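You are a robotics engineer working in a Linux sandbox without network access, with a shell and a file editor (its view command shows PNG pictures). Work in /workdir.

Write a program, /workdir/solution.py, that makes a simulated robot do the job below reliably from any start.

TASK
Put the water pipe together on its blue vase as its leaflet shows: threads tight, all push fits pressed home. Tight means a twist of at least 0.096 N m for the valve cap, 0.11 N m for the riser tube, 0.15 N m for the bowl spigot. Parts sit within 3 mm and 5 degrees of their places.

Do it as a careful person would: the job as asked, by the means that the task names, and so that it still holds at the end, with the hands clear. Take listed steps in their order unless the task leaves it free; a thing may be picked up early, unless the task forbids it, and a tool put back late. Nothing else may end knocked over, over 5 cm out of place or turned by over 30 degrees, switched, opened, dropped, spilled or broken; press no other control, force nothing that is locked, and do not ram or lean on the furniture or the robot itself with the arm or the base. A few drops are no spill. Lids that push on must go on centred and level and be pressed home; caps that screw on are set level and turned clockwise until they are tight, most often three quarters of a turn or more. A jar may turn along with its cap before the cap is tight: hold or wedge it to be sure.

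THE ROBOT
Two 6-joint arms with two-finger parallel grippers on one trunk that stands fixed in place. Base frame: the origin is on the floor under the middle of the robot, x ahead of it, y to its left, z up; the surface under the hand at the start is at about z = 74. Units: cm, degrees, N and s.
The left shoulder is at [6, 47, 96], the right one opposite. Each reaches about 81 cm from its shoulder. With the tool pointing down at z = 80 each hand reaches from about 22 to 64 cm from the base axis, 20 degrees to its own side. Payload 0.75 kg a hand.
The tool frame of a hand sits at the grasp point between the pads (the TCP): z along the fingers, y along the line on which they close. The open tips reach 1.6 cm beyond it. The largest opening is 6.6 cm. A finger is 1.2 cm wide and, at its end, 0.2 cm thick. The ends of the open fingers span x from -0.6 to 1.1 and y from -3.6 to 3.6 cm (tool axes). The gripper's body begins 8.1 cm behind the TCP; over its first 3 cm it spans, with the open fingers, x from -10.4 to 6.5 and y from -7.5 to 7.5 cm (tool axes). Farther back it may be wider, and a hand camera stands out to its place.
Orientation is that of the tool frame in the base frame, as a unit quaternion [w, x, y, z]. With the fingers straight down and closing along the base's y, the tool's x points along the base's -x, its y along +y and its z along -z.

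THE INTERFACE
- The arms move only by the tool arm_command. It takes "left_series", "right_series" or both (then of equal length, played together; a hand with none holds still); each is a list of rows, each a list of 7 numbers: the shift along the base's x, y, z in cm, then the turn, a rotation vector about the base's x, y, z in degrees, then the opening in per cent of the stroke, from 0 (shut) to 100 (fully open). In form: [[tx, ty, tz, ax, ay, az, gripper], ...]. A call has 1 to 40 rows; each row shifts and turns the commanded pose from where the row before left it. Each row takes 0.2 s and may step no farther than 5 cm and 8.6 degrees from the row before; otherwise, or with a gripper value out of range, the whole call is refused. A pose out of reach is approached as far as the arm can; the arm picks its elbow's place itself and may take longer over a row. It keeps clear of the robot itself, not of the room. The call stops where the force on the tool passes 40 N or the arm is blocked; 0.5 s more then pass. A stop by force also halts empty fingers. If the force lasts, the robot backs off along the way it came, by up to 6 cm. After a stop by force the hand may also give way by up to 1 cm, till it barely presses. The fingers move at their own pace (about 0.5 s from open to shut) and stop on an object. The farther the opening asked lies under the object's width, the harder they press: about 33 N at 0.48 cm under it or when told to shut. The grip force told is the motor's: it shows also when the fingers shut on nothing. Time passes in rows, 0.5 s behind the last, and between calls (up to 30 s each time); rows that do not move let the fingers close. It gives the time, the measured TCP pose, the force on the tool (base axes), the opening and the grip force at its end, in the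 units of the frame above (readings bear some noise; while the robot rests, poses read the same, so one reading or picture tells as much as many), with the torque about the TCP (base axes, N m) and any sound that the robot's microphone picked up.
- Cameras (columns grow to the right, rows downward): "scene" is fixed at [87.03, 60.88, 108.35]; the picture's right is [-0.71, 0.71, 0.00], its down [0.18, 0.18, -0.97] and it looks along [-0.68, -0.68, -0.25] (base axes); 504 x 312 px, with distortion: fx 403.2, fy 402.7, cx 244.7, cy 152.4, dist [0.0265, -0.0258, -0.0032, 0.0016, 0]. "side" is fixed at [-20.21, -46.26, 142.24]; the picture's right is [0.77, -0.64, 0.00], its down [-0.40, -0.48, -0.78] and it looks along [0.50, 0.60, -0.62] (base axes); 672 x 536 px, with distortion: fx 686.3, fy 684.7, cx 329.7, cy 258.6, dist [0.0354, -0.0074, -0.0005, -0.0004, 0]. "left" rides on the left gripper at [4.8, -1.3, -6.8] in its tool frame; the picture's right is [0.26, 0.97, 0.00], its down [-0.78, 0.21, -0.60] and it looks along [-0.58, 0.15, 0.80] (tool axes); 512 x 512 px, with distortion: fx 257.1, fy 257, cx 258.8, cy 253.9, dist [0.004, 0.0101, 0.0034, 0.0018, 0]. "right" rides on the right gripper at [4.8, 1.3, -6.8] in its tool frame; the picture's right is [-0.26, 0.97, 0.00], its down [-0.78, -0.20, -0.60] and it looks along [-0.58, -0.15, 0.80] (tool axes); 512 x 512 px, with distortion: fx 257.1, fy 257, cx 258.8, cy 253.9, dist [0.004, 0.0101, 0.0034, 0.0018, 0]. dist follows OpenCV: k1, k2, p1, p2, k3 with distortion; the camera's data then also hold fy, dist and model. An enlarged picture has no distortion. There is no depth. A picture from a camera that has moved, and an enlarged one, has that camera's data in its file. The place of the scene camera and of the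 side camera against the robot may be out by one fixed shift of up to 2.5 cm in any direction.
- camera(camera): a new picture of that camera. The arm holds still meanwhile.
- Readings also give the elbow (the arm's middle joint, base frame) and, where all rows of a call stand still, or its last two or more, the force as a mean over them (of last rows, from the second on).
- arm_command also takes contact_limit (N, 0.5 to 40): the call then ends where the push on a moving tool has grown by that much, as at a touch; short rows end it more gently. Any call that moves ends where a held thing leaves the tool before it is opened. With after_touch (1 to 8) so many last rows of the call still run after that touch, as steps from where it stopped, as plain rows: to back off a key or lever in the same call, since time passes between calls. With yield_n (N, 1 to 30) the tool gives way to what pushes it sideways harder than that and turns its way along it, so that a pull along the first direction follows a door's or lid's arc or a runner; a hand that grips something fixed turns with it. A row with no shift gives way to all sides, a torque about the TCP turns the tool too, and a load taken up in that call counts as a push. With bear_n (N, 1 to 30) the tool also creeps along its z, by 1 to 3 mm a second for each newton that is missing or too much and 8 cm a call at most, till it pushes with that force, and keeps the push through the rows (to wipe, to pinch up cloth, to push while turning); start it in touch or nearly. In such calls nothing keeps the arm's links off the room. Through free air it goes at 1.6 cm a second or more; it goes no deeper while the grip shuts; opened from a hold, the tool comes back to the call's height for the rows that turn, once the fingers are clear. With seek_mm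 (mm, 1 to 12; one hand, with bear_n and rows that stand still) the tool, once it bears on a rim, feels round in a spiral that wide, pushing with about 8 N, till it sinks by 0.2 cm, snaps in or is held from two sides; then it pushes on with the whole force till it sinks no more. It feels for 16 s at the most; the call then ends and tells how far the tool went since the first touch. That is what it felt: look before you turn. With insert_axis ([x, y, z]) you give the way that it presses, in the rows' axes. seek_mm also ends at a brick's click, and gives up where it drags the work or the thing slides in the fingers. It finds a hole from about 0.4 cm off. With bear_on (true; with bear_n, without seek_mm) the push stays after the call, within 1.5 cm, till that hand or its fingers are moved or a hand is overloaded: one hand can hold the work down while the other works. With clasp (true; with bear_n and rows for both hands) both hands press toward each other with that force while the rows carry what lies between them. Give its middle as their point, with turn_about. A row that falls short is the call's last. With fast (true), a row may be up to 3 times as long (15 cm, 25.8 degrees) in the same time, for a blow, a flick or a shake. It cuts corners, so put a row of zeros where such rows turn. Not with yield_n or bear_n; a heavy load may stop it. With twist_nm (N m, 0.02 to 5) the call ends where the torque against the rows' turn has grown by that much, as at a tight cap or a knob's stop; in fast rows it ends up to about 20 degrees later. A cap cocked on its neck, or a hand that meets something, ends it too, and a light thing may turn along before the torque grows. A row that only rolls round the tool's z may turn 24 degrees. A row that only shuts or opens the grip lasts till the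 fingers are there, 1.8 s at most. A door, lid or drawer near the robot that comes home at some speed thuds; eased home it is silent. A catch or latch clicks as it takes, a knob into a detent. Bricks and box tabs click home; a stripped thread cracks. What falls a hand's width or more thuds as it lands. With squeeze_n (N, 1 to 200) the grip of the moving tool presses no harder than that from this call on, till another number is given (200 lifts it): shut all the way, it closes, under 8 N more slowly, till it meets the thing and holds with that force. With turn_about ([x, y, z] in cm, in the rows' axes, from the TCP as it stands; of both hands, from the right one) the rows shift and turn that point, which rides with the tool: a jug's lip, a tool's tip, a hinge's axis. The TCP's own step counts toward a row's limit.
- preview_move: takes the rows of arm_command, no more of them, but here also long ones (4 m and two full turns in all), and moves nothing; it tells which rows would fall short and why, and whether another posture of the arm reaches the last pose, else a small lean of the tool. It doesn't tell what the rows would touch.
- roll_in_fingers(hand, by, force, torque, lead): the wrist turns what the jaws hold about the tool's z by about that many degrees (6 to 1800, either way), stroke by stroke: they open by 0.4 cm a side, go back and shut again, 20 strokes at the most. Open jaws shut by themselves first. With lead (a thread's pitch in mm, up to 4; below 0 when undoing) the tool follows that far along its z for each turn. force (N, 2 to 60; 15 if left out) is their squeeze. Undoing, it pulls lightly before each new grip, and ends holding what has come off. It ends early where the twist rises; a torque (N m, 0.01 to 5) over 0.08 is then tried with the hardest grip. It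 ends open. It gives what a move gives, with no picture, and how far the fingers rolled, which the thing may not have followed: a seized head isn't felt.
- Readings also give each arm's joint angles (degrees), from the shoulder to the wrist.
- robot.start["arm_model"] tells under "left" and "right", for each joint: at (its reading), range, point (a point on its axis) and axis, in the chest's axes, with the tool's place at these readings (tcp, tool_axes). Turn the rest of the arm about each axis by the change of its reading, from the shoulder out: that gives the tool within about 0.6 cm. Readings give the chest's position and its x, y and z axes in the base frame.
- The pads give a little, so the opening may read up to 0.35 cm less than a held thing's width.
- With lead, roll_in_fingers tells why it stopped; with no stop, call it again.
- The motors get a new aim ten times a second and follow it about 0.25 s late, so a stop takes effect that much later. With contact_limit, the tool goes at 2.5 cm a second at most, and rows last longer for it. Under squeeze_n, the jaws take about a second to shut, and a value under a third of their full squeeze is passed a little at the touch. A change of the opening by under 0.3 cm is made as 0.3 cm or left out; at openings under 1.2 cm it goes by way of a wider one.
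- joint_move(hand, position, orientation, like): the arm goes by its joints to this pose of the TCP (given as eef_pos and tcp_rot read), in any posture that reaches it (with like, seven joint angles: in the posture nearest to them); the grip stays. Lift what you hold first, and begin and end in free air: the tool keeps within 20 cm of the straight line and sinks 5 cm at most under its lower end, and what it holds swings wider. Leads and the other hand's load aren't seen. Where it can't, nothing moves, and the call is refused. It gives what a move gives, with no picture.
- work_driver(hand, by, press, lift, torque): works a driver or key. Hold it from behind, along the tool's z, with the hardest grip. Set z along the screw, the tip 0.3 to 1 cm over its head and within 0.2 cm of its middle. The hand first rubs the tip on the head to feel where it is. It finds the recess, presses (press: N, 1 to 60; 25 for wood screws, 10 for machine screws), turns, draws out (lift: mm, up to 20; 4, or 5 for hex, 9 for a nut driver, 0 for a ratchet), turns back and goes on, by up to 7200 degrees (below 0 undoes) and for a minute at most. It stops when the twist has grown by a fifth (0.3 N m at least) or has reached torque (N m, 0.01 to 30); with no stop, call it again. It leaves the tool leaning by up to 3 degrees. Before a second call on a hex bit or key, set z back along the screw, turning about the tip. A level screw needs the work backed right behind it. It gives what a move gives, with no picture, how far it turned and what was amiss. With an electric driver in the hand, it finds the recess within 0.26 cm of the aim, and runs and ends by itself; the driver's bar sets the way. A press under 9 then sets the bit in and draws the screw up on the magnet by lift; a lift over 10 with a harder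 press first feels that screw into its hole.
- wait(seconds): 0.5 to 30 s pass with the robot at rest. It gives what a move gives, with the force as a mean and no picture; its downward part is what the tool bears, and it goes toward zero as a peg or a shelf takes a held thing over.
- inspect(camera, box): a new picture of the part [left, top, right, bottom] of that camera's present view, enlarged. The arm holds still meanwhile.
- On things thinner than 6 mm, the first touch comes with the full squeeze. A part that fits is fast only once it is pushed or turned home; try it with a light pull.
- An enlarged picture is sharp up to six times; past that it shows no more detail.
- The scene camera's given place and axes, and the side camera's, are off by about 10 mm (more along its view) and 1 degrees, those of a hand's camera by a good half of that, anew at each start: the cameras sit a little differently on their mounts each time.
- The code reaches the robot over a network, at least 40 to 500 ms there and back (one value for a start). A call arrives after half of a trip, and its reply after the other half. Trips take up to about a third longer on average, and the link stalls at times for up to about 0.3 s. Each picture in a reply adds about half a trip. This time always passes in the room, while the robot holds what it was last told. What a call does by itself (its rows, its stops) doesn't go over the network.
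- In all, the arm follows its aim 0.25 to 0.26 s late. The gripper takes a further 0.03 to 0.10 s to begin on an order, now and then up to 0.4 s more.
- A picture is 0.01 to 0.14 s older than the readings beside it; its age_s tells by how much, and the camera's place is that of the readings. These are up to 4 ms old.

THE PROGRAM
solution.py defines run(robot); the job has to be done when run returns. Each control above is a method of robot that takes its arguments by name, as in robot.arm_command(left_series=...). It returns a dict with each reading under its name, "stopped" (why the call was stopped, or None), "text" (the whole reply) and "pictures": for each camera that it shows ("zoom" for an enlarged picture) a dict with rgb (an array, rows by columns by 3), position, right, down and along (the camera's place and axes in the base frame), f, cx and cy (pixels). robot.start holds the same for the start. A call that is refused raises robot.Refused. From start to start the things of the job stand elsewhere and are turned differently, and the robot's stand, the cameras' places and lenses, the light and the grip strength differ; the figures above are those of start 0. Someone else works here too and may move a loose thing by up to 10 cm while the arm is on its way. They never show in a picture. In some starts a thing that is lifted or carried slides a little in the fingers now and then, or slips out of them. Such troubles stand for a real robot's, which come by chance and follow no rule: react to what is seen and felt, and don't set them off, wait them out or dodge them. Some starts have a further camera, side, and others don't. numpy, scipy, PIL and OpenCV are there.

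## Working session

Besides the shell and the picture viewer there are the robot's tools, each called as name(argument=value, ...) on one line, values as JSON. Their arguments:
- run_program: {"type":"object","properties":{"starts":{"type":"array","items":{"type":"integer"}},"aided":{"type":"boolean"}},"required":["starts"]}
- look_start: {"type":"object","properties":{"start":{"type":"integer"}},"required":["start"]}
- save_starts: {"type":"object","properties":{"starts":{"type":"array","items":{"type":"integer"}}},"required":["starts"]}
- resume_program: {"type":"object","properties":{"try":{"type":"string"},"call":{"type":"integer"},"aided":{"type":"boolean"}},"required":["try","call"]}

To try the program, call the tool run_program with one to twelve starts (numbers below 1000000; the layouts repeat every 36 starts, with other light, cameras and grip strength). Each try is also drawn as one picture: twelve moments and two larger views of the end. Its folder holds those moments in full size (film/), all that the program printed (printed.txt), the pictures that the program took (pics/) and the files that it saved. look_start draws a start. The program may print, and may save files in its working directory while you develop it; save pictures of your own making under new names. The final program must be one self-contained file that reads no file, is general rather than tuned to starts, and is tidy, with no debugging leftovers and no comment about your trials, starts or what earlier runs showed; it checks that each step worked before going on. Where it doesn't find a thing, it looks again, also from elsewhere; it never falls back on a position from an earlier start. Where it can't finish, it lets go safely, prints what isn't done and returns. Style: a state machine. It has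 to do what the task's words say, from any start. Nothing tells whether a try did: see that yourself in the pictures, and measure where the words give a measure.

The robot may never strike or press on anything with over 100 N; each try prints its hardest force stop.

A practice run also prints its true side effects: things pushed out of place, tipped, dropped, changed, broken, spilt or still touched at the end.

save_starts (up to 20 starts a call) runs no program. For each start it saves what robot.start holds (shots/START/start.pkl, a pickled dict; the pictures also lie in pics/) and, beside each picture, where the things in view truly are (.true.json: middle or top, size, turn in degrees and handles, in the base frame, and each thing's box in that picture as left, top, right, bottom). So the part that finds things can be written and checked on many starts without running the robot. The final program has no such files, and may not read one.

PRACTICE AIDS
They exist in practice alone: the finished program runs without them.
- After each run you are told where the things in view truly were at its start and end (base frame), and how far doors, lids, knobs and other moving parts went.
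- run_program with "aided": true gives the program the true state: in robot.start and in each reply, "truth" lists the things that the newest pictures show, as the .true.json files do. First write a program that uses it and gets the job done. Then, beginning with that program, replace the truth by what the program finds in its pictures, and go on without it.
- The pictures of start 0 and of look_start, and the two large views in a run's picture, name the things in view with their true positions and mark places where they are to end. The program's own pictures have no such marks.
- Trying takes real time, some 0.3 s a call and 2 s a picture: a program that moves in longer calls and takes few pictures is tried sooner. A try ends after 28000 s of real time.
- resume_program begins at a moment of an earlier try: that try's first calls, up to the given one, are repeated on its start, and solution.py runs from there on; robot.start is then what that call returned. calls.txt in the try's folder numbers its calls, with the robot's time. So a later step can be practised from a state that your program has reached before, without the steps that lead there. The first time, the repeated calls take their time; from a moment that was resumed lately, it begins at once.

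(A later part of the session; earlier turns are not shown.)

```bash
cd /workdir/dev/src; cat a_geom.py b_shapes.py c_parts.py
```

```text
import functools
import itertools
import math
import operator

import cv2
import numpy as np
from scipy import ndimage
from scipy.sparse.csgraph import dijkstra
from scipy.spatial import ConvexHull, cKDTree
from scipy.spatial.transform import Rotation

# ---------------------------------------------------------------- geometry

EX, EY, EZ = np.eye(3)
HANDS = ("left", "right")
OTHER = {"left": "right", "right": "left"}
norm = np.linalg.norm
first = operator.itemgetter(0)


def unit(v):
    v = np.asarray(v, float)
    return v / np.maximum(norm(v, axis=-1, keepdims=True), 1e-12)


def cross(a, b):
    a, b = np.asarray(a, float), np.asarray(b, float)
    return a[..., [1, 2, 0]] * b[..., [2, 0, 1]] - a[..., [2, 0, 1]] * b[..., [1, 2, 0]]


def rot(vector):
    """Rotation matrix of a rotation vector in degrees."""
    return cv2.Rodrigues(np.radians(np.asarray(vector, float)))[0]


def rotvec(R):
    return Rotation.from_matrix(R).as_rotvec(degrees=True)


def angle(a, b):
    return math.degrees(math.acos(min(1.0, max(-1.0, float(unit(a) @ unit(b))))))


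def swing(a, b):
    """The shortest rotation that takes direction a to direction b."""
    axis = cross(a, b)
    if norm(axis) < 1e-9:
        axis = cross(a, EX if abs(unit(a)[0]) < 0.9 else EY)
    return rot(unit(axis) * angle(a, b))


def wrap(degrees):
    return (degrees + 180.0) % 360.0 - 180.0


def heading(v):
    return math.degrees(math.atan2(v[1], v[0]))


def level(degrees):
    """The level unit vector with this heading."""
    return np.array([math.cos(math.radians(degrees)), math.sin(math.radians(degrees)), 0.0])


class Pose:
    """A rigid placement: rotation R and origin p."""

    def __init__(self, R=np.eye(3), p=(0, 0, 0)):
        self.R, self.p = np.array(R, float), np.array(p, float)

    def __matmul__(self, other):
        if isinstance(other, Pose):
            return Pose(self.R @ other.R, self.R @ other.p + self.p)
        return np.asarray(other, float) @ self.R.T + self.p

    @property
    def inv(self):
        return Pose(self.R.T, -self.R.T @ self.p)

    @property
    def axis(self):
        return self.R[:, 2]

    def shifted(self, by):
        return Pose(self.R, self.p + by)

    def turned(self, R, about):
        return Pose(R @ self.R, R @ (self.p - about) + about)

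    def toward(self, other, share):
        return Pose(rot(rotvec(other.R @ self.R.T) * share) @ self.R, self.p + (other.p - self.p) * share)


def difference(pose, other, point):
    """The shift of a body point (cm) and the turn (degrees) from the other pose to this one."""
    return np.r_[pose @ point - other @ point, np.degrees(cv2.Rodrigues(pose.R @ other.R.T)[0].ravel())]


def nudged(pose, change, point):
    return pose.turned(rot(change[3:]), pose @ point).shifted(change[:3])


def spun_like(pose, other):
    """A round thing's pose, turned about its own axis to be as like the other pose as it can."""
    return Pose(swing(other.axis, pose.axis) @ other.R, pose.p)


def tool_axes(azimuth, tilt=0.0, roll=0.0):
    """Fingers down, then leaning by tilt so that they point toward azimuth, then rolled."""
    return rot(EZ * azimuth) @ rot(EY * (180.0 - tilt)) @ rot(EZ * roll)


def turns(axis, a):
    """A stack of rotations by the angles a (radians) about y (axis 1) or z (axis 2)."""
    R = np.zeros(np.shape(a) + (3, 3))
    i, j = (2, 0) if axis == 1 else (0, 1)
    R[..., axis, axis] = 1.0
    R[..., i, i] = R[..., j, j] = np.cos(a)
    R[..., j, i] = np.sin(a)
    R[..., i, j] = -R[..., j, i]
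    return R


class Kinematics:
    """One arm: waist, shoulder, elbow and a three-joint wrist. Takes single postures or stacks."""

    MOVING = [0, 1, 3, 4, 5, 6]

    def __init__(self, start, hand):
        model = start["arm_model"][hand]
        chest = np.array(start["chest position"])
        point = np.array(model["point"]) + chest
        self.side = float(np.sign(model["axis"][0][2]))
        self.limits = np.array(model["range"])[self.MOVING]
        self.shoulder = point[1]
        upper = point[3] - point[1]
        self.upper = norm(upper)
        self.fore = norm(point[5] - point[3])
        self.hand = norm(np.array(model["tcp"]) + chest - point[5])
        out = upper @ level(self.side * model["at"][0])
        self.crank = math.atan2(out, upper[2]) - math.radians(model["at"][1])
        self.signs = np.array([self.side, 1, 1, self.side, 1, self.side])

    def chain(self, q):
        """Tool axes, TCP, elbow, wrist and the six joint axes."""
        a = np.moveaxis(np.radians(q) * self.signs, -1, 0)
        waist = turns(2, a[0])
        fore = waist @ turns(1, a[1] + a[2])
        rolled = fore @ turns(2, a[3])
        R = rolled @ turns(1, a[4]) @ turns(2, a[5])
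        elbow = self.shoulder + self.upper * (waist @ turns(1, a[1] + self.crank))[..., 2]
        wrist = elbow + self.fore * fore[..., 2]
        axes = np.stack([waist[..., 2], waist[..., 1], waist[..., 1], fore[..., 2], rolled[..., 1], R[..., 2]], -2)
        return R, wrist + self.hand * R[..., 2], elbow, wrist, axes * self.signs[:, None]

    def forward(self, q):
        return Pose(*self.chain(q)[:2])

    def jacobian(self, q, point=None):
        """Shift of a point on the tool (cm) and the tool's turn (degrees) for each degree of each joint."""
        _, tcp, elbow, wrist, axes = self.chain(q)
        on = np.array([self.shoulder, self.shoulder, elbow, wrist, wrist, wrist])
        return np.vstack([np.radians(cross(axes, (tcp if point is None else point) - on)).T, axes.T])

    def weights(self, q):
        """About the torque (N m) that the arm's own weight puts on each joint."""
        R, tcp, elbow, wrist, axes = self.chain(q)
        middles = np.array([(self.shoulder + elbow) / 2, (elbow + wrist) / 2, tcp + R @ [-1.2, 0, -12]])
        masses = np.array([[0.8, 0.7, 0.9]] * 2 + [[0, 0.7, 0.9]] + [[0, 0, 0.9]] * 3)
        on = np.array([self.shoulder, self.shoulder, elbow, wrist, wrist, wrist])
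        return 0.098 * (cross(masses @ middles - masses.sum(1)[:, None] * on, -EZ) * axes).sum(1)

    def refined(self, q, doubt, pose, precision):
        """Joint angles known to within doubt, sharpened by a reading of the tool's pose (cm, degrees)."""
        weight = np.repeat(precision, 3) ** -2.0
        J = self.jacobian(q)
        miss = difference(pose, self.forward(q), np.zeros(3))
        return q + np.linalg.solve(J.T * weight @ J + np.eye(6) / doubt ** 2, J.T @ (weight * miss))

    def inverse(self, R, p, near=None):
        """Joint angles, and the room (degrees) left to the nearest limit; below 0 it is out of reach."""
        w = p - self.hand * R[..., 2] - self.shoulder
        out, far = np.hypot(w[..., 0], w[..., 1]), norm(w, axis=-1)
        bend = np.arccos(np.clip((far ** 2 - self.upper ** 2 - self.fore ** 2) / (2 * self.upper * self.fore), -1, 1))
        lean = np.arctan2(out, w[..., 2]) - np.arctan2(self.fore * np.sin(bend), self.upper + self.fore * np.cos(bend))
        waist = np.arctan2(w[..., 1], w[..., 0])
        M = np.swapaxes(turns(2, waist) @ turns(1, lean + bend), -1, -2) @ R
        roll = np.arctan2(M[..., 1, 2], M[..., 0, 2])
        pitch = np.arccos(np.clip(M[..., 2, 2], -1, 1))
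        spin = np.arctan2(M[..., 1, 0] - M[..., 0, 1], M[..., 0, 0] + M[..., 1, 1]) - roll
        q = wrap(np.degrees(np.stack([waist, lean - self.crank, bend + self.crank, roll, pitch, spin], -1)) * self.signs)
        flipped = wrap(q * [1, 1, 1, 1, -1, 1] + [0, 0, 0, 180, 0, 180])
        aim = 0.0 if near is None else np.asarray(near)[..., 3]
        q = np.where((abs(flipped[..., 3] - aim) < abs(q[..., 3] - aim))[..., None], flipped, q)
        room = np.minimum(q - self.limits[:, 0], self.limits[:, 1] - q).min(-1)
        return q, np.minimum(room, np.degrees(bend) - 10.0 - 10.0 * np.maximum(far - self.upper - self.fore, 0))


# ---------------------------------------------------------------- solids that the cameras look for

SOFT = "soft"


class Lathe:
    """A solid of revolution about z. The profile (r, z) runs out along the foot, up the side and back in.

    A corner given as (r, z, SOFT) shows no line of its own; marks are further rings that do show one.
    """

    def __init__(self, profile, at=(0, 0), marks=()):
        self.profile = np.array([corner[:2] for corner in profile], float)
        self.at = np.array([at[0], at[1], 0.0])
        self.marks = np.array(marks, float).reshape(-1, 2)
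        self.a, self.b = self.profile, np.roll(self.profile, -1, 0)
        along = unit(self.b - self.a)
        self.normal = along[:, ::-1] * [1, -1]
        self.before = np.roll(self.normal, 1, 0)
        self.sharp = np.array([len(corner) == 2 for corner in profile])
        i, share = spread(np.full(len(profile), 24))
        self.corners = revolve(self.profile[i], share * 2 * math.pi) + self.at

    def edges(self, eye, step):
        """Points on rims and flanks: place, tangent, outward direction, and whether they lie on an outline."""
        eye = eye - self.at
        rho, facing = math.hypot(eye[0], eye[1]) + 1e-9, math.atan2(eye[1], eye[0])
        rings = np.vstack([self.a, self.marks])
        outward = np.tile([[0.7, 0.7]], (len(self.marks), 1))
        first, second = np.vstack([self.before, outward]), np.vstack([self.normal, outward])
        sharp = np.r_[self.sharp, np.ones(len(self.marks), bool)]
        i, share = spread(2 * math.pi * rings[:, 0] / step)
        phi = share * 2 * math.pi
        sight = np.stack([rho * np.cos(phi) - rings[i, 0], eye[2] - rings[i, 1]], 1)
        front, also = (first[i] * sight).sum(1) > 0, (second[i] * sight).sum(1) > 0
        keep = (front != also) | (sharp[i] & front)
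        i, phi, outline = i[keep], phi[keep] + facing, (front != also)[keep]
        rims = (revolve(rings[i], phi), np.stack([-np.sin(phi), np.cos(phi), 0 * phi], 1),
                revolve(unit(first[i] + second[i]), phi), outline)
        cosine = (self.a[:, 0] - self.normal[:, 1] * (eye[2] - self.a[:, 1]) / np.maximum(self.normal[:, 0], 1e-6)) / rho
        length = norm(self.b - self.a, axis=1) * ((self.normal[:, 0] > 0.02) & (abs(cosine) < 1))
        i, share = spread(length / step)
        phi = facing + np.r_[np.arccos(cosine[i]), -np.arccos(cosine[i])]
        i, share = np.r_[i, i], np.r_[share, share][:, None]
        flanks = (revolve(self.a[i] + (self.b - self.a)[i] * share, phi), revolve(unit(self.b - self.a)[i], phi),
                  revolve(self.normal[i], phi), np.ones(len(i), bool))
        place, tangent, out, outline = (np.concatenate(pair) for pair in zip(rims, flanks))
        return place + self.at, tangent, out, outline

    def hides(self, points, eye):
        p = points - self.at
        d = eye - points
        nr, nz = self.normal.T
        u = (self.normal * self.a).sum(1) - p[:, 2:] * nz
        v = -d[:, 2:] * nz
        dd, pd, pp = ((x[:, :2] * y[:, :2]).sum(1)[:, None] for x, y in ((d, d), (p, d), (p, p)))
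        A, B, C = nr ** 2 * dd - v * v, nr ** 2 * pd - u * v, nr ** 2 * pp - u * u
        A = np.where(abs(A) < 1e-12, 1e-12, A)
        root = np.sqrt(np.maximum(B * B - A * C, 0))
        hit = np.zeros(len(p), bool)
        run = self.b - self.a
        for t in ((-B - root) / A, (-B + root) / A):
            r = np.sqrt(np.maximum(pp + t * (2 * pd + t * dd), 0)) - self.a[:, 0]
            z = p[:, 2:] + t * d[:, 2:] - self.a[:, 1]
            s = r * run[:, 0] + z * run[:, 1]
            hit |= ((t > 0) & (t < 1) & (s > 0) & (s < (run ** 2).sum(1)) & (abs(r * nr + z * nz) < 1e-4)).any(1)
        return hit

    def surface(self, step):
        i, share = spread(norm(self.b - self.a, axis=1) / step + 0.5)
        rings = self.a[i] + (self.b - self.a)[i] * share[:, None]
        j, share = spread(2 * math.pi * rings[:, 0] / step)
        return revolve(rings[j], share * 2 * math.pi) + self.at, revolve(self.normal[i][j], share * 2 * math.pi)


class Hull:
    """A convex solid, given by its corners."""

    def __init__(self, corners, crease=50.0):
        hull = ConvexHull(np.array(corners, float))
        self.corners, self.triangles = hull.points, hull.points[hull.simplices]
        self.normals = hull.equations[:, :3]
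        self.planes = np.unique(hull.equations.round(6), axis=0)
        rows = [(*hull.points[np.delete(hull.simplices[f], k)], self.normals[f], self.normals[g])
                for f, beside in enumerate(hull.neighbors) for k, g in enumerate(beside)
                if g > f and self.normals[f] @ self.normals[g] < 0.9999]
        self.a, self.b, self.first, self.second = np.array(rows).transpose(1, 0, 2)
        self.sharp = (self.first * self.second).sum(1) < math.cos(math.radians(crease))

    def edges(self, eye, step):
        front, also = ((eye - self.a) * self.first).sum(1) > 0, ((eye - self.a) * self.second).sum(1) > 0
        i, share = spread(norm(self.b - self.a, axis=1) / step * ((front != also) | (self.sharp & front)))
        run = (self.b - self.a)[i]
        return self.a[i] + run * share[:, None], unit(run), unit(self.first + self.second)[i], (front != also)[i]

    def hides(self, points, eye):
        here = points @ self.planes[:, :3].T + self.planes[:, 3]
        change = here - (self.planes[:, :3] @ eye + self.planes[:, 3])
        t = here / np.where(abs(change) < 1e-9, 1e-9, change)
        return np.where(change > -1e-9, t, 0).max(1, initial=0) < np.where(change <= -1e-9, t, 1).min(1, initial=1)

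    def surface(self, step):
        points, normals = [], []
        for (a, b, c), normal in zip(self.triangles, self.normals):
            n = int(1.5 * max(norm(b - a), norm(c - a), norm(c - b)) / step) + 1
            i, j = np.triu_indices(n + 1)
            points.append(a + np.outer(i, b - a) / n + np.outer(j - i, c - a) / n)
            normals.append(np.tile(normal, (len(i), 1)))
        points = np.vstack(points)
        keep = np.unique(np.round(points / step) @ [1e6, 1e3, 1], return_index=True)[1]
        return points[keep], np.vstack(normals)[keep]


def spread(counts):
    """For items cut into about these many pieces: each piece's item, and the share of the item at its middle."""
    counts = np.round(counts).astype(int)
    i = np.repeat(np.arange(len(counts)), counts)
    return i, (np.arange(len(i)) - (np.cumsum(counts) - counts)[i] + 0.5) / counts[i]


def revolve(rz, phi):
    return np.stack([rz[:, 0] * np.cos(phi), rz[:, 0] * np.sin(phi), rz[:, 1]], 1)


def block(x, y, z, bevel=0.0):
    corners = np.array(list(itertools.product(x, y, z)), float)
    inward = np.sign(corners.mean(0) - corners) * bevel
    return Hull(np.vstack([corners + inward * (1 - axis) for axis in np.eye(3)]) if bevel else corners)


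def peg(radius, z, at=(0, 0)):
    return Lathe([(0, z[0]), (radius, z[0]), (radius, z[1]), (0, z[1])], at)


class Shape:
    """A rigid thing made of solids."""

    def __init__(self, *solids):
        self.solids = solids
        self.round = len(solids) == 1 and isinstance(solids[0], Lathe)
        self.samples, self.corners = {}, np.vstack([solid.corners for solid in solids])
        self.height = self.corners[:, 2].max()
        self.middle = EZ * (self.corners[:, 2].min() + self.height) / 2
        self.radius = norm(self.corners - self.middle, axis=1).max()

    def edges(self, eye, step):
        found = [np.concatenate(x) for x in zip(*(solid.edges(eye, step) for solid in self.solids))]
        seen = ~self.hides(found[0] + 0.02 * found[2], eye)
        return [x[seen] for x in found]

    def hides(self, points, eye):
        return np.any([solid.hides(points, eye) for solid in self.solids], 0)

    def surface(self, step):
        if step not in self.samples:
            self.samples[step] = [np.concatenate(x) for x in zip(*(solid.surface(step) for solid in self.solids))]
        return self.samples[step]

    def facing(self, eye):
        """Points on the side that an eye sees."""
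        points, normals = self.surface(max(0.25, round(self.radius / 9, 1)))
        points = (points + 0.02 * normals)[(unit(eye - points) * normals).sum(1) > 0.3]
        return points[~self.hides(points, eye)]


# ---------------------------------------------------------------- the kit (cm; z runs up each part as it is fitted)

S = SOFT
PORT = 4.11
TIP = 1.6
PINCH = np.array([0.3, 0.0, 1.2])
TABLE = 74.0
SHAPES = {
    "vase": Shape(Lathe([(0, 0), (5.05, 0), (5.89, 0.85, S), (6.02, 2.7, S), (5.35, 5.0, S), (3.74, 6.98, S),
                         (2.635, 8.61), (2.635, 10.5), (2.195, 10.5), (2.15, 10.2, S), (2.15, 8.0, S), (0, 8.0)],
                        marks=[(6.02, 1.98), (6.05, 2.62)])),
    "white seal": Shape(Lathe([(1.7, 0), (2.05, 0), (2.125, 0.2, S), (2.125, 1.6), (2.65, 1.6), (2.65, 2.5),
                               (1.8, 2.5), (1.7, 2.2, S)])),
    "hub": Shape(Lathe([(0, 0), (0.42, 0), (0.5, 0.2, S), (0.5, 6.68), (1.5, 6.68), (1.69, 7.08, S), (1.69, 8.5),
                        (2.44, 8.5), (2.595, 8.66), (2.595, 10.6), (0.39, 10.6), (0.39, 11.35, S), (0.3, 11.45),
                        (0, 11.45)]),
                 block((-5.37, 5.37), (-1.2, 1.2), (9.02, 10.59), 0.12),
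                 Lathe([(0, 10.6), (0.89, 10.6), (0.89, 11.92), (0.7, 11.92), (0.7, 10.7, S), (0, 10.7)], (-PORT, 0)),
                 Lathe([(0, 10.6), (1.15, 10.6), (1.15, 12.11), (0.9, 12.11), (0.9, 10.7, S), (0, 10.7)], (PORT, 0))),
    "ball": Shape(Lathe([(0.6 * math.sin(a), 0.6 - 0.6 * math.cos(a), S) for a in np.linspace(0, math.pi, 13)])),
    "black seal": Shape(Lathe([(0.5, 0), (0.75, 0), (0.812, 0.2, S), (0.812, 1.0), (1.148, 1.0), (1.148, 1.8),
                               (0.612, 1.8), (0.5, 1.5, S)])),
    "valve cap": Shape(Lathe([(0, 0), (1.29, 0), (1.29, 1.8), (1.095, 2.0), (0, 2.0)])),
    "hose spigot": Shape(Lathe([(0, 0), (0.39, 0), (0.49, 0.23, S), (0.49, 1.3), (0.8, 1.3), (0.94, 1.44), (0.94, 2.36),
                                (0.8, 2.5), (0.66, 2.5), (0.66, 3.81, S), (0.48, 4.1), (0, 4.1)],
                               marks=[(0.685, z) for z in (2.89, 3.09, 3.39, 3.59)])),
    "riser": Shape(Lathe([(0, 0.9), (0.4, 0.9, S), (0.4, 0.2, S), (0.5, 0), (1.396, 0), (1.396, 1.5), (0.496, 1.5),
                          (0.496, 7.39, S), (0.39, 7.51), (0.39, 8.25, S), (0.28, 8.4), (0, 8.4)])),
    "collar": Shape(Lathe([(0.53, 0), (1.783, 0), (1.783, 0.31, S), (1.095, 2.6), (0.53, 2.6)])),
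    "bead": Shape(Lathe([(0.54, 0.2, S), (0.63, 0), (1.08, 0), (1.76, 0.7, S), (1.91, 1.5, S), (1.76, 2.3, S),
                         (1.08, 3.0), (0.63, 3.0), (0.54, 2.8, S)])),
    "dish": Shape(Lathe([(0.54, 0), (4.98, 0), (5.99, 1.59), (5.72, 1.59), (4.79, 0.26), (0.54, 0.26)])),
    "bowl spigot": Shape(Lathe([(0, 0.9), (0.4, 0.9, S), (0.4, 0.2, S), (0.5, 0), (1.348, 0), (1.348, 1.3), (0.79, 1.3),
                                (0.79, 2.6, S), (0.694, 2.8), (0, 2.8)], marks=[(0.393, 2.81)])),
    "orange seal": Shape(Lathe([(0.815, 0), (1.597, 0), (1.597, 0.79), (1.177, 0.79), (1.177, 1.68, S), (1.08, 2.0),
                                (0.815, 2.0)])),
    "head": Shape(Lathe([(0, 0), (1.787, 0), (1.787, 1.77, S), (1.688, 2.4), (2.687, 3.8), (2.687, 5.2), (2.228, 5.2),
                         (2.228, 3.7), (0, 3.7)])),
    "lid": Shape(Lathe([(0, 0), (2.05, 0), (2.05, 0.65), (2.8, 0.65), (2.8, 0.95), (1.73, 1.58, S), (0.4, 1.62),
                        (0.4, 2.09), (0.57, 2.09), (0.885, 2.39), (0.885, 2.98), (0.6, 3.29), (0, 3.29)])),
    "rack": Shape(block((-2.48, 2.48), (-8.5, 8.5), (0, 0.7)), block((2.48, 5.65), (-2.4, 2.4), (0, 0.7)),
                  block((5.65, 10.47), (-2.41, 2.41), (0, 8.75)), peg(1.76, (8.65, 8.75), (8.06, 0)),
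                  peg(0.6, (0.7, 2.3)), peg(0.3, (0.7, 1.88), (0, 6.27)), peg(0.3, (0.7, 1.88), (0, -6.27))),
    "block": Shape(block((-2.0, 2.0), (-2.0, 2.0), (0, 2.0)), peg(0.55, (1.9, 2.0))),
    "leaflet": Shape(Hull([(x, y, z) for x, z in ((-7.7, 0), (-7.2, 0), (7.6, 26.5), (8.1, 26.5)) for y in (-21, 21)])),
}

FIXTURES = ("rack", "block", "leaflet")
WEIGHTS = {"vase": 5.0, "hub": 2.0, "dish": 1.0, "head": 0.8}

# Ranges of hue, saturation and brightness against the table, and the things that show them.
PAINTS = {
    "blue": ((190, 225), (0.25, 1.0), (0.2, 3.0), ["vase"]),
    "wood": ((24, 34), (0.3, 0.75), (0.3, 3.0), ["rack", "block"]),
    "clay": ((10, 19), (0.45, 0.85), (0.25, 3.0), ["head"]),
    "green": ((120, 165), (0.2, 1.0), (0.2, 3.0), ["bead"]),
    "orange": ((17, 25), (0.58, 1.0), (0.25, 3.0), ["orange seal"]),
    "red": ((-8, 10), (0.5, 1.0), (0.3, 3.0), ["ball"]),
    "brass": ((33, 55), (0.3, 1.0), (0.25, 3.0), ["collar", "bowl spigot", "valve cap"]),
    "white": ((15, 90), (0.03, 0.22), (0.45, 4.0), ["white seal"]),
    "paper": ((-60, 300), (0.0, 0.25), (1.1, 9.0), []),
    "steel": ((-60, 300), (0.0, 0.14), (0.0, 4.0), ["dish", "hub", "lid", "riser", "hose spigot"]),
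    "black": ((-60, 300), (0.0, 0.25), (0.0, 0.5), ["black seal"]),
}
PAINT = {name: paint for paint, (*_, names) in PAINTS.items() for name in names}


def painted(colour, paint):
    low, high = np.array(PAINTS[paint][:3]).T
    return ((colour >= low) & (colour <= high)).all(-1)


@functools.lru_cache(None)
def rests(name):
    """The ways in which a thing can rest on the table, as poses with its middle above the origin."""
    shape = SHAPES[name]
    points = shape.surface(0.1 if shape.radius < 5 else 0.25)[0]
    leans = [np.eye(3)]
    if name == "hub":
        leans += [rot(EY * 90) @ rot(EZ * spin) for spin in (90, 73, 107)] + [rot(EY * 180)]
    elif name not in FIXTURES + ("ball", "vase"):
        corners = np.vstack([shape.solids[0].profile, shape.solids[0].profile * [-1, 1]])
        hull, weight = ConvexHull(corners), np.array([0, points[:, 2].mean()])
        for (a, b), (nr, nz, _) in zip(corners[hull.simplices], hull.equations):
            if nr > -1e-6 and nz > -0.99 and norm(b - a) > 0.6 and -0.3 < unit(b - a) @ (weight - a) < norm(b - a) + 0.3:
                leans.append(swing([nr, 0, nz], -EZ))
    return [Pose(R, [*-(R @ shape.middle)[:2], TABLE - (points @ R[2]).min()]) for R in leans]


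@functools.lru_cache(40)
def fingers(width):
    """The fingers at this opening, in the tool's frame: their wedge-shaped ends, and their roots."""
    tip = [(x, y, TIP) for x in (-0.16, 0.82) for y in (0, 0.155)]
    waist = [(-1.85, 0.46, -3.07), (-1.95, 2.22, -3.07), (1.74, 0.51, -3.07), (1.74, 2.24, -3.07)]
    root = [(x, y, z) for x, z in [(-1.9, -2.9), (1.75, -2.9), (2.4, -3.9), (2.7, -4.7), (-2.7, -5.3), (2.1, -7.3),
                                   (-2.1, -7.3)] for y in (0.25 - 0.07 * z, 2.5 if z < -3 else 2.2)]
    return [Shape(*(Hull([(x, side * (width / 2 + y), z) for x, y, z in corners], crease=179) for side in (1, -1)))
            for corners in (tip + waist, root)]


RAIL = block((-2.4, 2.4), (-7.5, 7.5), (-9.7, -7.3))
HAND = Shape(RAIL, block((-3.2, 2.6), (-3, 3), (-22, -9.7)), block((-10.4, -3.2), (-2.2, 2.2), (-14.2, -10)),
             block((2.4, 6.5), (-2.3, 2.3), (-8.8, -6.3)))
```

```bash
cd /workdir/dev/src; cat d_vision.py e_belief.py
```

```text
# ---------------------------------------------------------------- fitting solids to pictures

class View:
    """A picture without distortion. Its pose is the camera's, with x right, y down and z ahead."""

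    BINS = 12

    def __init__(self, rgb, f, cx, cy, pose):
        self.rgb, self.f, self.centre, self.pose = rgb, f, np.array([cx, cy], float), pose
        self.size = np.array(rgb.shape[1::-1])
        self.smaller, self.source = {1: self}, (self, 1)

    @classmethod
    def of(cls, picture):
        rgb, f, cx, cy = np.asarray(picture["rgb"], np.uint8), picture["f"], picture["cx"], picture["cy"]
        if picture.get("dist") is not None:
            lens = np.array([[f, 0, cx], [0, picture.get("fy", f), cy], [0, 0, 1]])
            plain = np.array([[f, 0, cx], [0, f, cy], [0, 0, 1]])
            maps = cv2.initUndistortRectifyMap(lens, np.array(picture["dist"], float), None, plain,
                                               rgb.shape[1::-1], cv2.CV_32FC1)
            rgb = cv2.remap(rgb, *maps, cv2.INTER_CUBIC, borderMode=cv2.BORDER_REPLICATE)
        axes = np.array([picture["right"], picture["down"], picture["along"]], float).T
        return cls(rgb, f, cx, cy, Pose(Rotation.from_matrix(axes).as_matrix(), picture["position"]))

    def shrunk(self, factor):
        factor = int(np.clip(round(factor), 1, 8))
        if factor not in self.smaller:
            self.smaller[factor] = View(pooled(self.rgb, factor), self.f / factor,
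                                        *((self.centre + 0.5) / factor - 0.5), self.pose)
            self.smaller[factor].source = self, factor
        return self.smaller[factor]

    def project(self, points):
        return self.f * points[..., :2] / np.maximum(points[..., 2:], 0.1) + self.centre

    def ray(self, uv):
        xy = (np.asarray(uv, float) - self.centre) / self.f
        return unit(np.concatenate([xy, np.ones_like(xy[..., :1])], -1))

    def holds(self, uv, margin=2):
        return ((uv >= margin) & (uv <= self.size - 1 - margin)).all(-1)

    def tone(self):
        """The colours on a scale on which equal contrasts count alike in light and shade."""
        return cv2.GaussianBlur(100 * np.log(self.rgb.astype(np.float32) + 40), (0, 0), 0.7)

    def colour(self):
        """Hue (degrees), saturation and brightness, balanced so that the grey table is neutral and of brightness 1."""
        rgb = cv2.GaussianBlur(self.rgb.astype(np.float32) + 2, (0, 0), 1.0)
        some = rgb[::4, ::4].reshape(-1, 3)
        grey = some[(some.min(1) > 0.8 * some.max(1)) & (some[:, 1] > 0.45 * np.percentile(some[:, 1], 85))]
        table = np.median(grey, 0) if len(grey) > 0.03 * len(some) else np.full(3, 120, np.float32)
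        hsv = cv2.cvtColor(rgb / table, cv2.COLOR_RGB2HSV)
        hsv[..., 0] = (hsv[..., 0] + 60) % 360 - 60
        return hsv

    def grain(self):
        """The picture's noise, as the slope that it causes where the picture is smoothest."""
        slope = (self.tone[:, 2:] - self.tone[:, :-2]) / 2
        rough = cv2.blur(((slope - cv2.blur(slope, (7, 7))) ** 2).mean(2), (15, 15))
        return max(math.sqrt(np.percentile(rough[::5, ::5], 25)), 0.1)

    def crisp(self):
        """The pixels on crisp edges, which soft shadows and highlights lack: rows, columns, clearness, direction."""
        gx, gy = (cv2.Sobel(self.tone, cv2.CV_32F, 1 - k, k, scale=0.125) for k in (0, 1))
        sx, sy = (g - cv2.GaussianBlur(g, (0, 0), 2.5) for g in (gx, gy))
        mean = np.full((1, 3), 1 / 3, np.float32)
        xx, xy, yy, own = (cv2.transform(x, mean) for x in (gx * gx, gx * gy, gy * gy, gx * sx + gy * sy))
        slope = np.sqrt(xx + yy) + 1e-6
        own = np.minimum(1.5 * own / slope, slope)
        v, u = np.nonzero((own > 1.8 * self.grain)[1:-1, 1:-1])
        v, u = v + 1, u + 1
        direction = np.arctan2(*(cv2.blur(x, (3, 3))[v, u] for x in (2 * xy, xx - yy))) / 2
        du, dv = np.round(np.cos(direction)).astype(int), np.round(np.sin(direction)).astype(int)
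        ridge = (slope[v, u] >= slope[v + dv, u + du]) & (slope[v, u] >= slope[v - dv, u - du])
        v, u = v[ridge], u[ridge]
        return v, u, 1 / (1 + (2.6 * self.grain / own[v, u]) ** 4 + (0.7 / own[v, u]) ** 2), direction[ridge]

    def response(self):
        """For each edge direction, how clearly each pixel lies on or beside such an edge (0 to 1)."""
        source, factor = self.source
        v, u, clear, direction = source.crisp
        maps = []
        for k in range(self.BINS):
            full = np.zeros(source.size[::-1], np.float32)
            full[v, u] = clear * np.maximum(np.cos(2 * direction - 2 * math.pi * k / self.BINS), 0) ** 4
            maps.append(np.tanh(3.5 * factor * cv2.GaussianBlur(pooled(full, factor), (0, 0), 1.0)))
        return np.stack(maps)


def pooled(image, factor):
    h, w = image.shape[0] // factor, image.shape[1] // factor
    return cv2.resize(image[:h * factor, :w * factor], (w, h), interpolation=cv2.INTER_AREA)


def sample(image, uv):
    uv = uv.astype(np.float32)
    return cv2.remap(image, uv[..., 0], uv[..., 1], cv2.INTER_LINEAR, borderMode=cv2.BORDER_REPLICATE)


class Outline:
    """The edges of a shape as a view would show them. Poses are in the camera's frame."""

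    def __init__(self, view, shape, pose, blockers=(), spacing=3.0):
        step = spacing * max((pose @ shape.middle)[2], 3.0) / view.f
        place, tangent, _, outline = shape.edges(pose.inv.p, max(step, shape.radius / 70))
        points, tangent = pose @ place, tangent @ pose.R.T
        seen = view.holds(view.project(points)) & (points[:, 2] > 0.5)
        seen[seen] = ~hidden(points[seen], blockers)
        self.share = seen.mean() if len(seen) else 0.0
        self.points, tangent, self.outer = points[seen], tangent[seen], outline[seen]
        self.uv = view.project(self.points)
        self.normal = unit(view.project(self.points + 0.01 * tangent) - self.uv)[:, ::-1] * [1, -1]
        self.weight = np.where(self.outer, 1.0, 0.7)
        self.length = len(self.uv) * max(step, shape.radius / 70)
        self.breadth = min(2.5, 0.25 * spacing / step)


def hidden(points, blockers):
    """Which points in the camera's frame lie behind one of these placed shapes."""
    behind = np.zeros(len(points), bool)
    for shape, pose in blockers:
        if not behind.all():
            behind[~behind] = shape.hides(pose.inv @ points[~behind], pose.inv.p)
    return behind


def in_line(shape, pose, other, where):
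    a, b = pose @ shape.middle, where @ other.middle
    if norm(b) <= other.radius or norm(a) <= shape.radius:
        return True
    cone = math.degrees(math.asin(shape.radius / norm(a)) + math.asin(other.radius / norm(b)))
    return angle(a, b) < cone and norm(b) - other.radius < norm(a) + shape.radius


def slide(view, outline, reach):
    """The score of an outline at every shift of up to reach pixels."""
    total = np.zeros((2 * reach + 1, 2 * reach + 1), np.float32)
    bins = np.round(np.arctan2(outline.normal[:, 1], outline.normal[:, 0]) / math.pi * View.BINS).astype(int) % View.BINS
    response, (w, h) = view.response, view.size
    corners = np.round(outline.uv).astype(int) - reach
    for (u, v), k, weight in zip(corners.tolist(), bins.tolist(), outline.weight.tolist()):
        u0, v0, u1, v1 = max(u, 0), max(v, 0), min(u + 2 * reach + 1, w), min(v + 2 * reach + 1, h)
        total[v0 - v:v1 - v, u0 - u:u1 - u] += weight * response[k, v0:v1, u0:u1]
    return total / (outline.weight.sum() + 3.0) * min(1.0, 0.5 + outline.share)


def search(view, shape, pose, reach, blockers=(), keep=1):
    """The best places for a shape within reach cm across the line of sight, as (score, pose)."""
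    middle = pose @ shape.middle
    small = view.shrunk(view.f / middle[2] * min(shape.radius, 2.5) / 22)
    outline = Outline(small, shape, pose, blockers, 2.0)
    pixels = int(np.clip(reach * small.f / middle[2], 2, 150))
    score = slide(small, outline, pixels)
    v, u = np.nonzero(score >= cv2.dilate(score, np.ones((7, 7), np.uint8)))
    value = score[v, u] - 0.04 * ((u - pixels) ** 2 + (v - pixels) ** 2) / pixels ** 2
    found = []
    for i in np.argsort(-value)[:keep]:
        ray = small.ray(small.project(middle) + [u[i] - pixels, v[i] - pixels])
        found.append((float(value[i]), pose.turned(swing(middle, ray), np.zeros(3))))
    return found


def edges_near(view, outline, reach, most=5):
    """For each outline point, the offsets (pixels) of the clearest edges along its normal, and their clearness."""
    steps = np.arange(-reach - 4, reach + 5)
    across = outline.uv[:, None] + outline.normal[:, None] * steps[:, None]
    along = outline.normal[:, None, ::-1] * [1, -1]
    lines = [sample(view.tone, across + k * along) for k in outline.breadth * np.array([-1, -0.5, 0, 0.5, 1])]
    mean = sum(lines) / 5
    rise = (mean[:, 2:] - mean[:, :-2]) / 2
    slope = np.sqrt((rise ** 2).mean(2))
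    low, mid, high = slope[:, 2:-4], slope[:, 3:-3] + 1e-6, slope[:, 4:-2]
    own = np.clip(mid - (rise[:, 3:-3] * (rise[:, :-6] + rise[:, 6:])).mean(2) / (2 * mid), 1e-3, mid + 1e-3)
    askew = (((lines[4] - lines[0])[:, 4:-4] / (2 * outline.breadth)) ** 2).mean(2)
    clear = ((mid >= low) & (mid > high)) / (1 + (2.0 * view.grain / own) ** 4 + 0.35 / own + 8 * askew / mid ** 2)
    offset = steps[4:-4] + np.clip(0.5 * (high - low) / np.maximum(2 * mid - low - high, 1e-6), -0.5, 0.5)
    best = np.argsort(-clear * np.exp(-0.3 * (offset / reach) ** 2), 1)[:, :most]
    return np.take_along_axis(offset, best, 1), np.take_along_axis(clear, best, 1)


class Fit:
    """A shape drawn onto the edges of a view, starting from a guess whose covariance is doubt (cm, degrees)."""

    def __init__(self, view, shape, guess, blockers, doubt, begin=None):
        self.view, self.shape, self.pose, self.blockers = view, shape, begin or guess, blockers
        self.score, self.share, self.root, self.rest = 0.0, 0.0, np.zeros((6, 6)), np.zeros(6)
        prior = np.linalg.inv(doubt)
        size = view.f / max((guess @ shape.middle)[2], 3.0) * min(shape.radius, 2.5)
        self.fine = max(1.0, size / 110)
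        for width in (size / 18, size / 40, size / 80, 0):
            if not self.improve(max(width, self.fine), guess, prior):
                self.score = 0.0
                break

    def improve(self, width, guess, prior):
        outline = self.outline = Outline(self.view, self.shape, self.pose, self.blockers, max(3.0, 1.5 * width))
        if len(outline.uv) < 8:
            return False
        offset, clear = edges_near(self.view, outline, int(2.5 * width) + 1)
        X, n = outline.points, outline.normal
        pull = np.c_[n, -(n * X[:, :2]).sum(1) / X[:, 2]] * self.view.f / X[:, 2:]
        J = np.c_[pull, np.radians(cross(X - self.pose @ self.shape.middle, pull))]
        strayed = difference(self.pose, guess, self.shape.middle)
        change = np.zeros(6)
        for scale in np.linspace(width, max(0.6 * width, self.fine), 6):
            votes = clear * np.exp(-0.5 * (((J @ change)[:, None] - offset) / scale) ** 2) + 1e-9
            aim = (votes ** 2 * offset).sum(1) / (votes ** 2).sum(1)
            weight = outline.weight * votes.max(1) * min(1.0, 40.0 / len(X)) / (0.7 * scale) ** 2
            H, g = J.T @ (J * weight[:, None]), J.T @ (weight * aim)
            change = np.linalg.solve(H + prior, g - prior @ strayed)
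        self.pose = nudged(self.pose, change, self.shape.middle)
        self.agreement = votes.max(1)
        self.score = float((self.agreement * outline.weight).sum() / (outline.weight.sum() + 2.0))
        self.share = outline.share
        self.root = np.linalg.cholesky(H + 1e-6 * np.eye(6)).T
        self.rest = np.linalg.solve(self.root.T, g - H @ change)
        return True

    def weakest(self):
        """The least agreement among the halves of the outline, and among its lengthwise and crosswise edges."""
        uv = self.outline.uv - self.outline.uv.mean(0)
        axes = np.linalg.svd(uv, full_matrices=False)[2]
        halves = [*(axes @ uv.T > 0), abs(self.outline.normal @ axes[0]) > 0.7]
        return min(self.agreement[part].sum() / (part.sum() + 0.1) for half in halves for part in (half, ~half))

    def misfit(self, pose):
        """Six numbers, in standard deviations, that tell how badly another pose suits the same edges."""
        if self.shape.round:
            pose = spun_like(pose, self.pose)
        return self.root @ difference(pose, self.pose, self.shape.middle) - self.rest


def find(view, shape, guess, blockers, doubt):
    """The best fit of a shape anywhere that the doubt about the guess allows."""
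    blockers = [blocker for blocker in blockers if in_line(shape, guess, *blocker)]
    middle = guess @ shape.middle
    sight, deviation = unit(middle), np.sqrt(np.diag(doubt))
    unlike = math.hypot(math.sqrt(sight @ doubt[:3, :3] @ sight) / norm(middle), math.radians(deviation[3:].max()))
    count = int(min((unlike * max(shape.radius, 2.5) / 0.09) ** 2, 24))
    changes = np.random.default_rng(0).multivariate_normal(np.zeros(6), 1.5 * doubt, count)
    changes[:, :3] = np.outer(changes[:, :3] @ sight, sight)
    starts = sorted((found for change in [np.zeros(6), *changes] for found in search(
        view, shape, nudged(guess, change, shape.middle), 3 * deviation[:3].max(), blockers, 2)), key=first, reverse=True)
    fits = [Fit(view, shape, guess, blockers, doubt, pose) for score, pose in starts[:3] if score >= starts[0][0] - 0.1]
    return max(fits, key=lambda fit: fit.score)


# ---------------------------------------------------------------- where things are believed to be

def variances(shift, turn):
    return np.diag(np.r_[np.broadcast_to(shift, 3), np.broadcast_to(turn, 3)] ** 2.0)


def twice(R):
    return np.kron(np.eye(2), R)


class Belief:
    """The joint uncertainty of the arms' errors and of every thing's pose: an extended Kalman filter."""

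    def __init__(self):
        self.doubt, self.members = np.zeros((0, 0)), []

    def enrol(self, member, doubt):
        index = slice(len(self.doubt), len(self.doubt) + len(doubt))
        self.doubt = np.pad(self.doubt, (0, len(doubt)))
        self.members.append(member)
        self.loosen(index, doubt)
        return index

    def loosen(self, index, doubt, keep=1.0):
        self.doubt[index] *= keep
        self.doubt[:, index] *= keep
        self.doubt[index, index] += doubt

    def surprise(self, slopes, miss, noise):
        return float(miss @ np.linalg.solve(slopes @ self.doubt @ slopes.T + noise, miss))

    def learn(self, slopes, miss, noise):
        link = slopes @ self.doubt
        gain = np.linalg.solve(link @ slopes.T + noise, link).T
        self.doubt -= gain @ link
        self.doubt = (self.doubt + self.doubt.T) / 2
        change = gain @ miss
        for member in self.members:
            member.correct(change[member.index])


class Frame:
    """An uncertain pose that rides on a parent frame, or on the room."""

    def __init__(self, belief, parent, local, doubt, pivot=np.zeros(3)):
        self.belief, self.parent, self.local, self.pivot = belief, parent, local, pivot
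        self.index = belief.enrol(self, doubt)

    @property
    def pose(self):
        return self.parent.pose @ self.local if self.parent else self.local

    def correct(self, change):
        self.local = nudged(self.local, change, self.pivot)

    def slopes(self, point):
        """How a point on this frame shifts, and how the frame turns, with each unknown."""
        slopes = self.parent.slopes(point) if self.parent else np.zeros((6, len(self.belief.doubt)))
        axes = self.parent.pose.R if self.parent else np.eye(3)
        own = twice(axes)
        own[:3, 3:] = np.radians(cross(axes.T, point - self.pose @ self.pivot)).T
        slopes[:, self.index] += own
        return slopes

    def put(self, pose, doubt, parent=None):
        self.parent, self.local = parent, parent.pose.inv @ pose if parent else pose
        self.loosen(doubt, keep=0.0)

    def loosen(self, doubt, keep=1.0):
        self.belief.loosen(self.index, doubt, keep)


class Thing(Frame):
    def __init__(self, belief, name):
        self.name, self.shape = name, SHAPES[name]
        self.trust, self.sightings = 0.0, []
        super().__init__(belief, None, Pose(), variances(5, 20), self.shape.middle)

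    @property
    def known(self):
        return bool(self.trust > 0)

    @property
    def middle(self):
        return self.pose @ self.pivot

    def rides_on(self, frame):
        return self is frame or self.parent is frame or isinstance(self.parent, Thing) and self.parent.rides_on(frame)


class Tool:
    """The frame of an arm's fingers as it truly lies, from the motors' angles and the errors learnt so far.

    The errors are the base's place and, for each joint, a zero offset, a sag per N m and a play that
    changes with posture.
    """

    OFFSET = np.array([1.2, 1.2, 1.2, 2.5, 2.5, 2.5])
    SAG = np.array([0.0, 0.12, 0.25, 0.6, 0.6, 0.0])
    PLAY = np.array([0.05, 0.05, 0.06, 0.12, 0.12, 0.15])

    def __init__(self, belief, model, motors, mount):
        self.belief, self.model, self.mount = belief, model, mount
        self.base = Frame(belief, None, Pose(), variances([1.0, 1.0, 0.4], [0.5, 0.5, 0.05]), model.shoulder)
        self.errors = np.zeros((3, 6))
        self.index = belief.enrol(self, np.diag(np.r_[self.OFFSET, self.SAG, self.PLAY] ** 2))
        self.camera = Frame(belief, self, mount, variances(0.45, 0.4))
        self.motors = motors
        self.follow(motors)

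    def follow(self, motors):
        keep = math.exp(-norm((motors - self.motors) * [1, 1, 1, 0.5, 0.5, 0.2]) / 25)
        self.motors, self.load = motors, self.model.weights(motors)
        self.shake(keep)

    def relax(self, share):
        self.belief.loosen(self.index, share * np.diag(np.r_[self.OFFSET, self.SAG, np.zeros(6)] ** 2))

    def shake(self, keep):
        self.errors[2] *= keep
        self.belief.loosen(slice(self.index.stop - 6, self.index.stop), np.diag(self.PLAY ** 2 * (1 - keep ** 2)), keep)
        self.correct(np.zeros(18))

    def correct(self, change):
        self.errors += change.reshape(3, 6)
        self.q = self.motors + self.errors[0] + self.errors[1] * self.load + self.errors[2]
        self.pose = self.base.local @ self.model.forward(self.q)

    def motors_for(self, q):
        return q - self.errors[0] - self.errors[1] * self.model.weights(q - self.errors[0]) - self.errors[2]

    def jacobian(self, q, point):
        return twice(self.base.local.R) @ self.model.jacobian(q, self.base.local.inv @ point)

    def slopes(self, point):
        slopes, joints = self.base.slopes(point), self.jacobian(self.q, point)
        slopes[:, self.index] = np.hstack([joints, joints * self.load, joints])
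        return slopes

    def solve(self, R, p, near=None):
        return self.model.inverse(self.base.local.R.T @ R, self.base.local.inv @ p, near)

    def at(self, q):
        return self.base.local @ self.model.forward(q)
```

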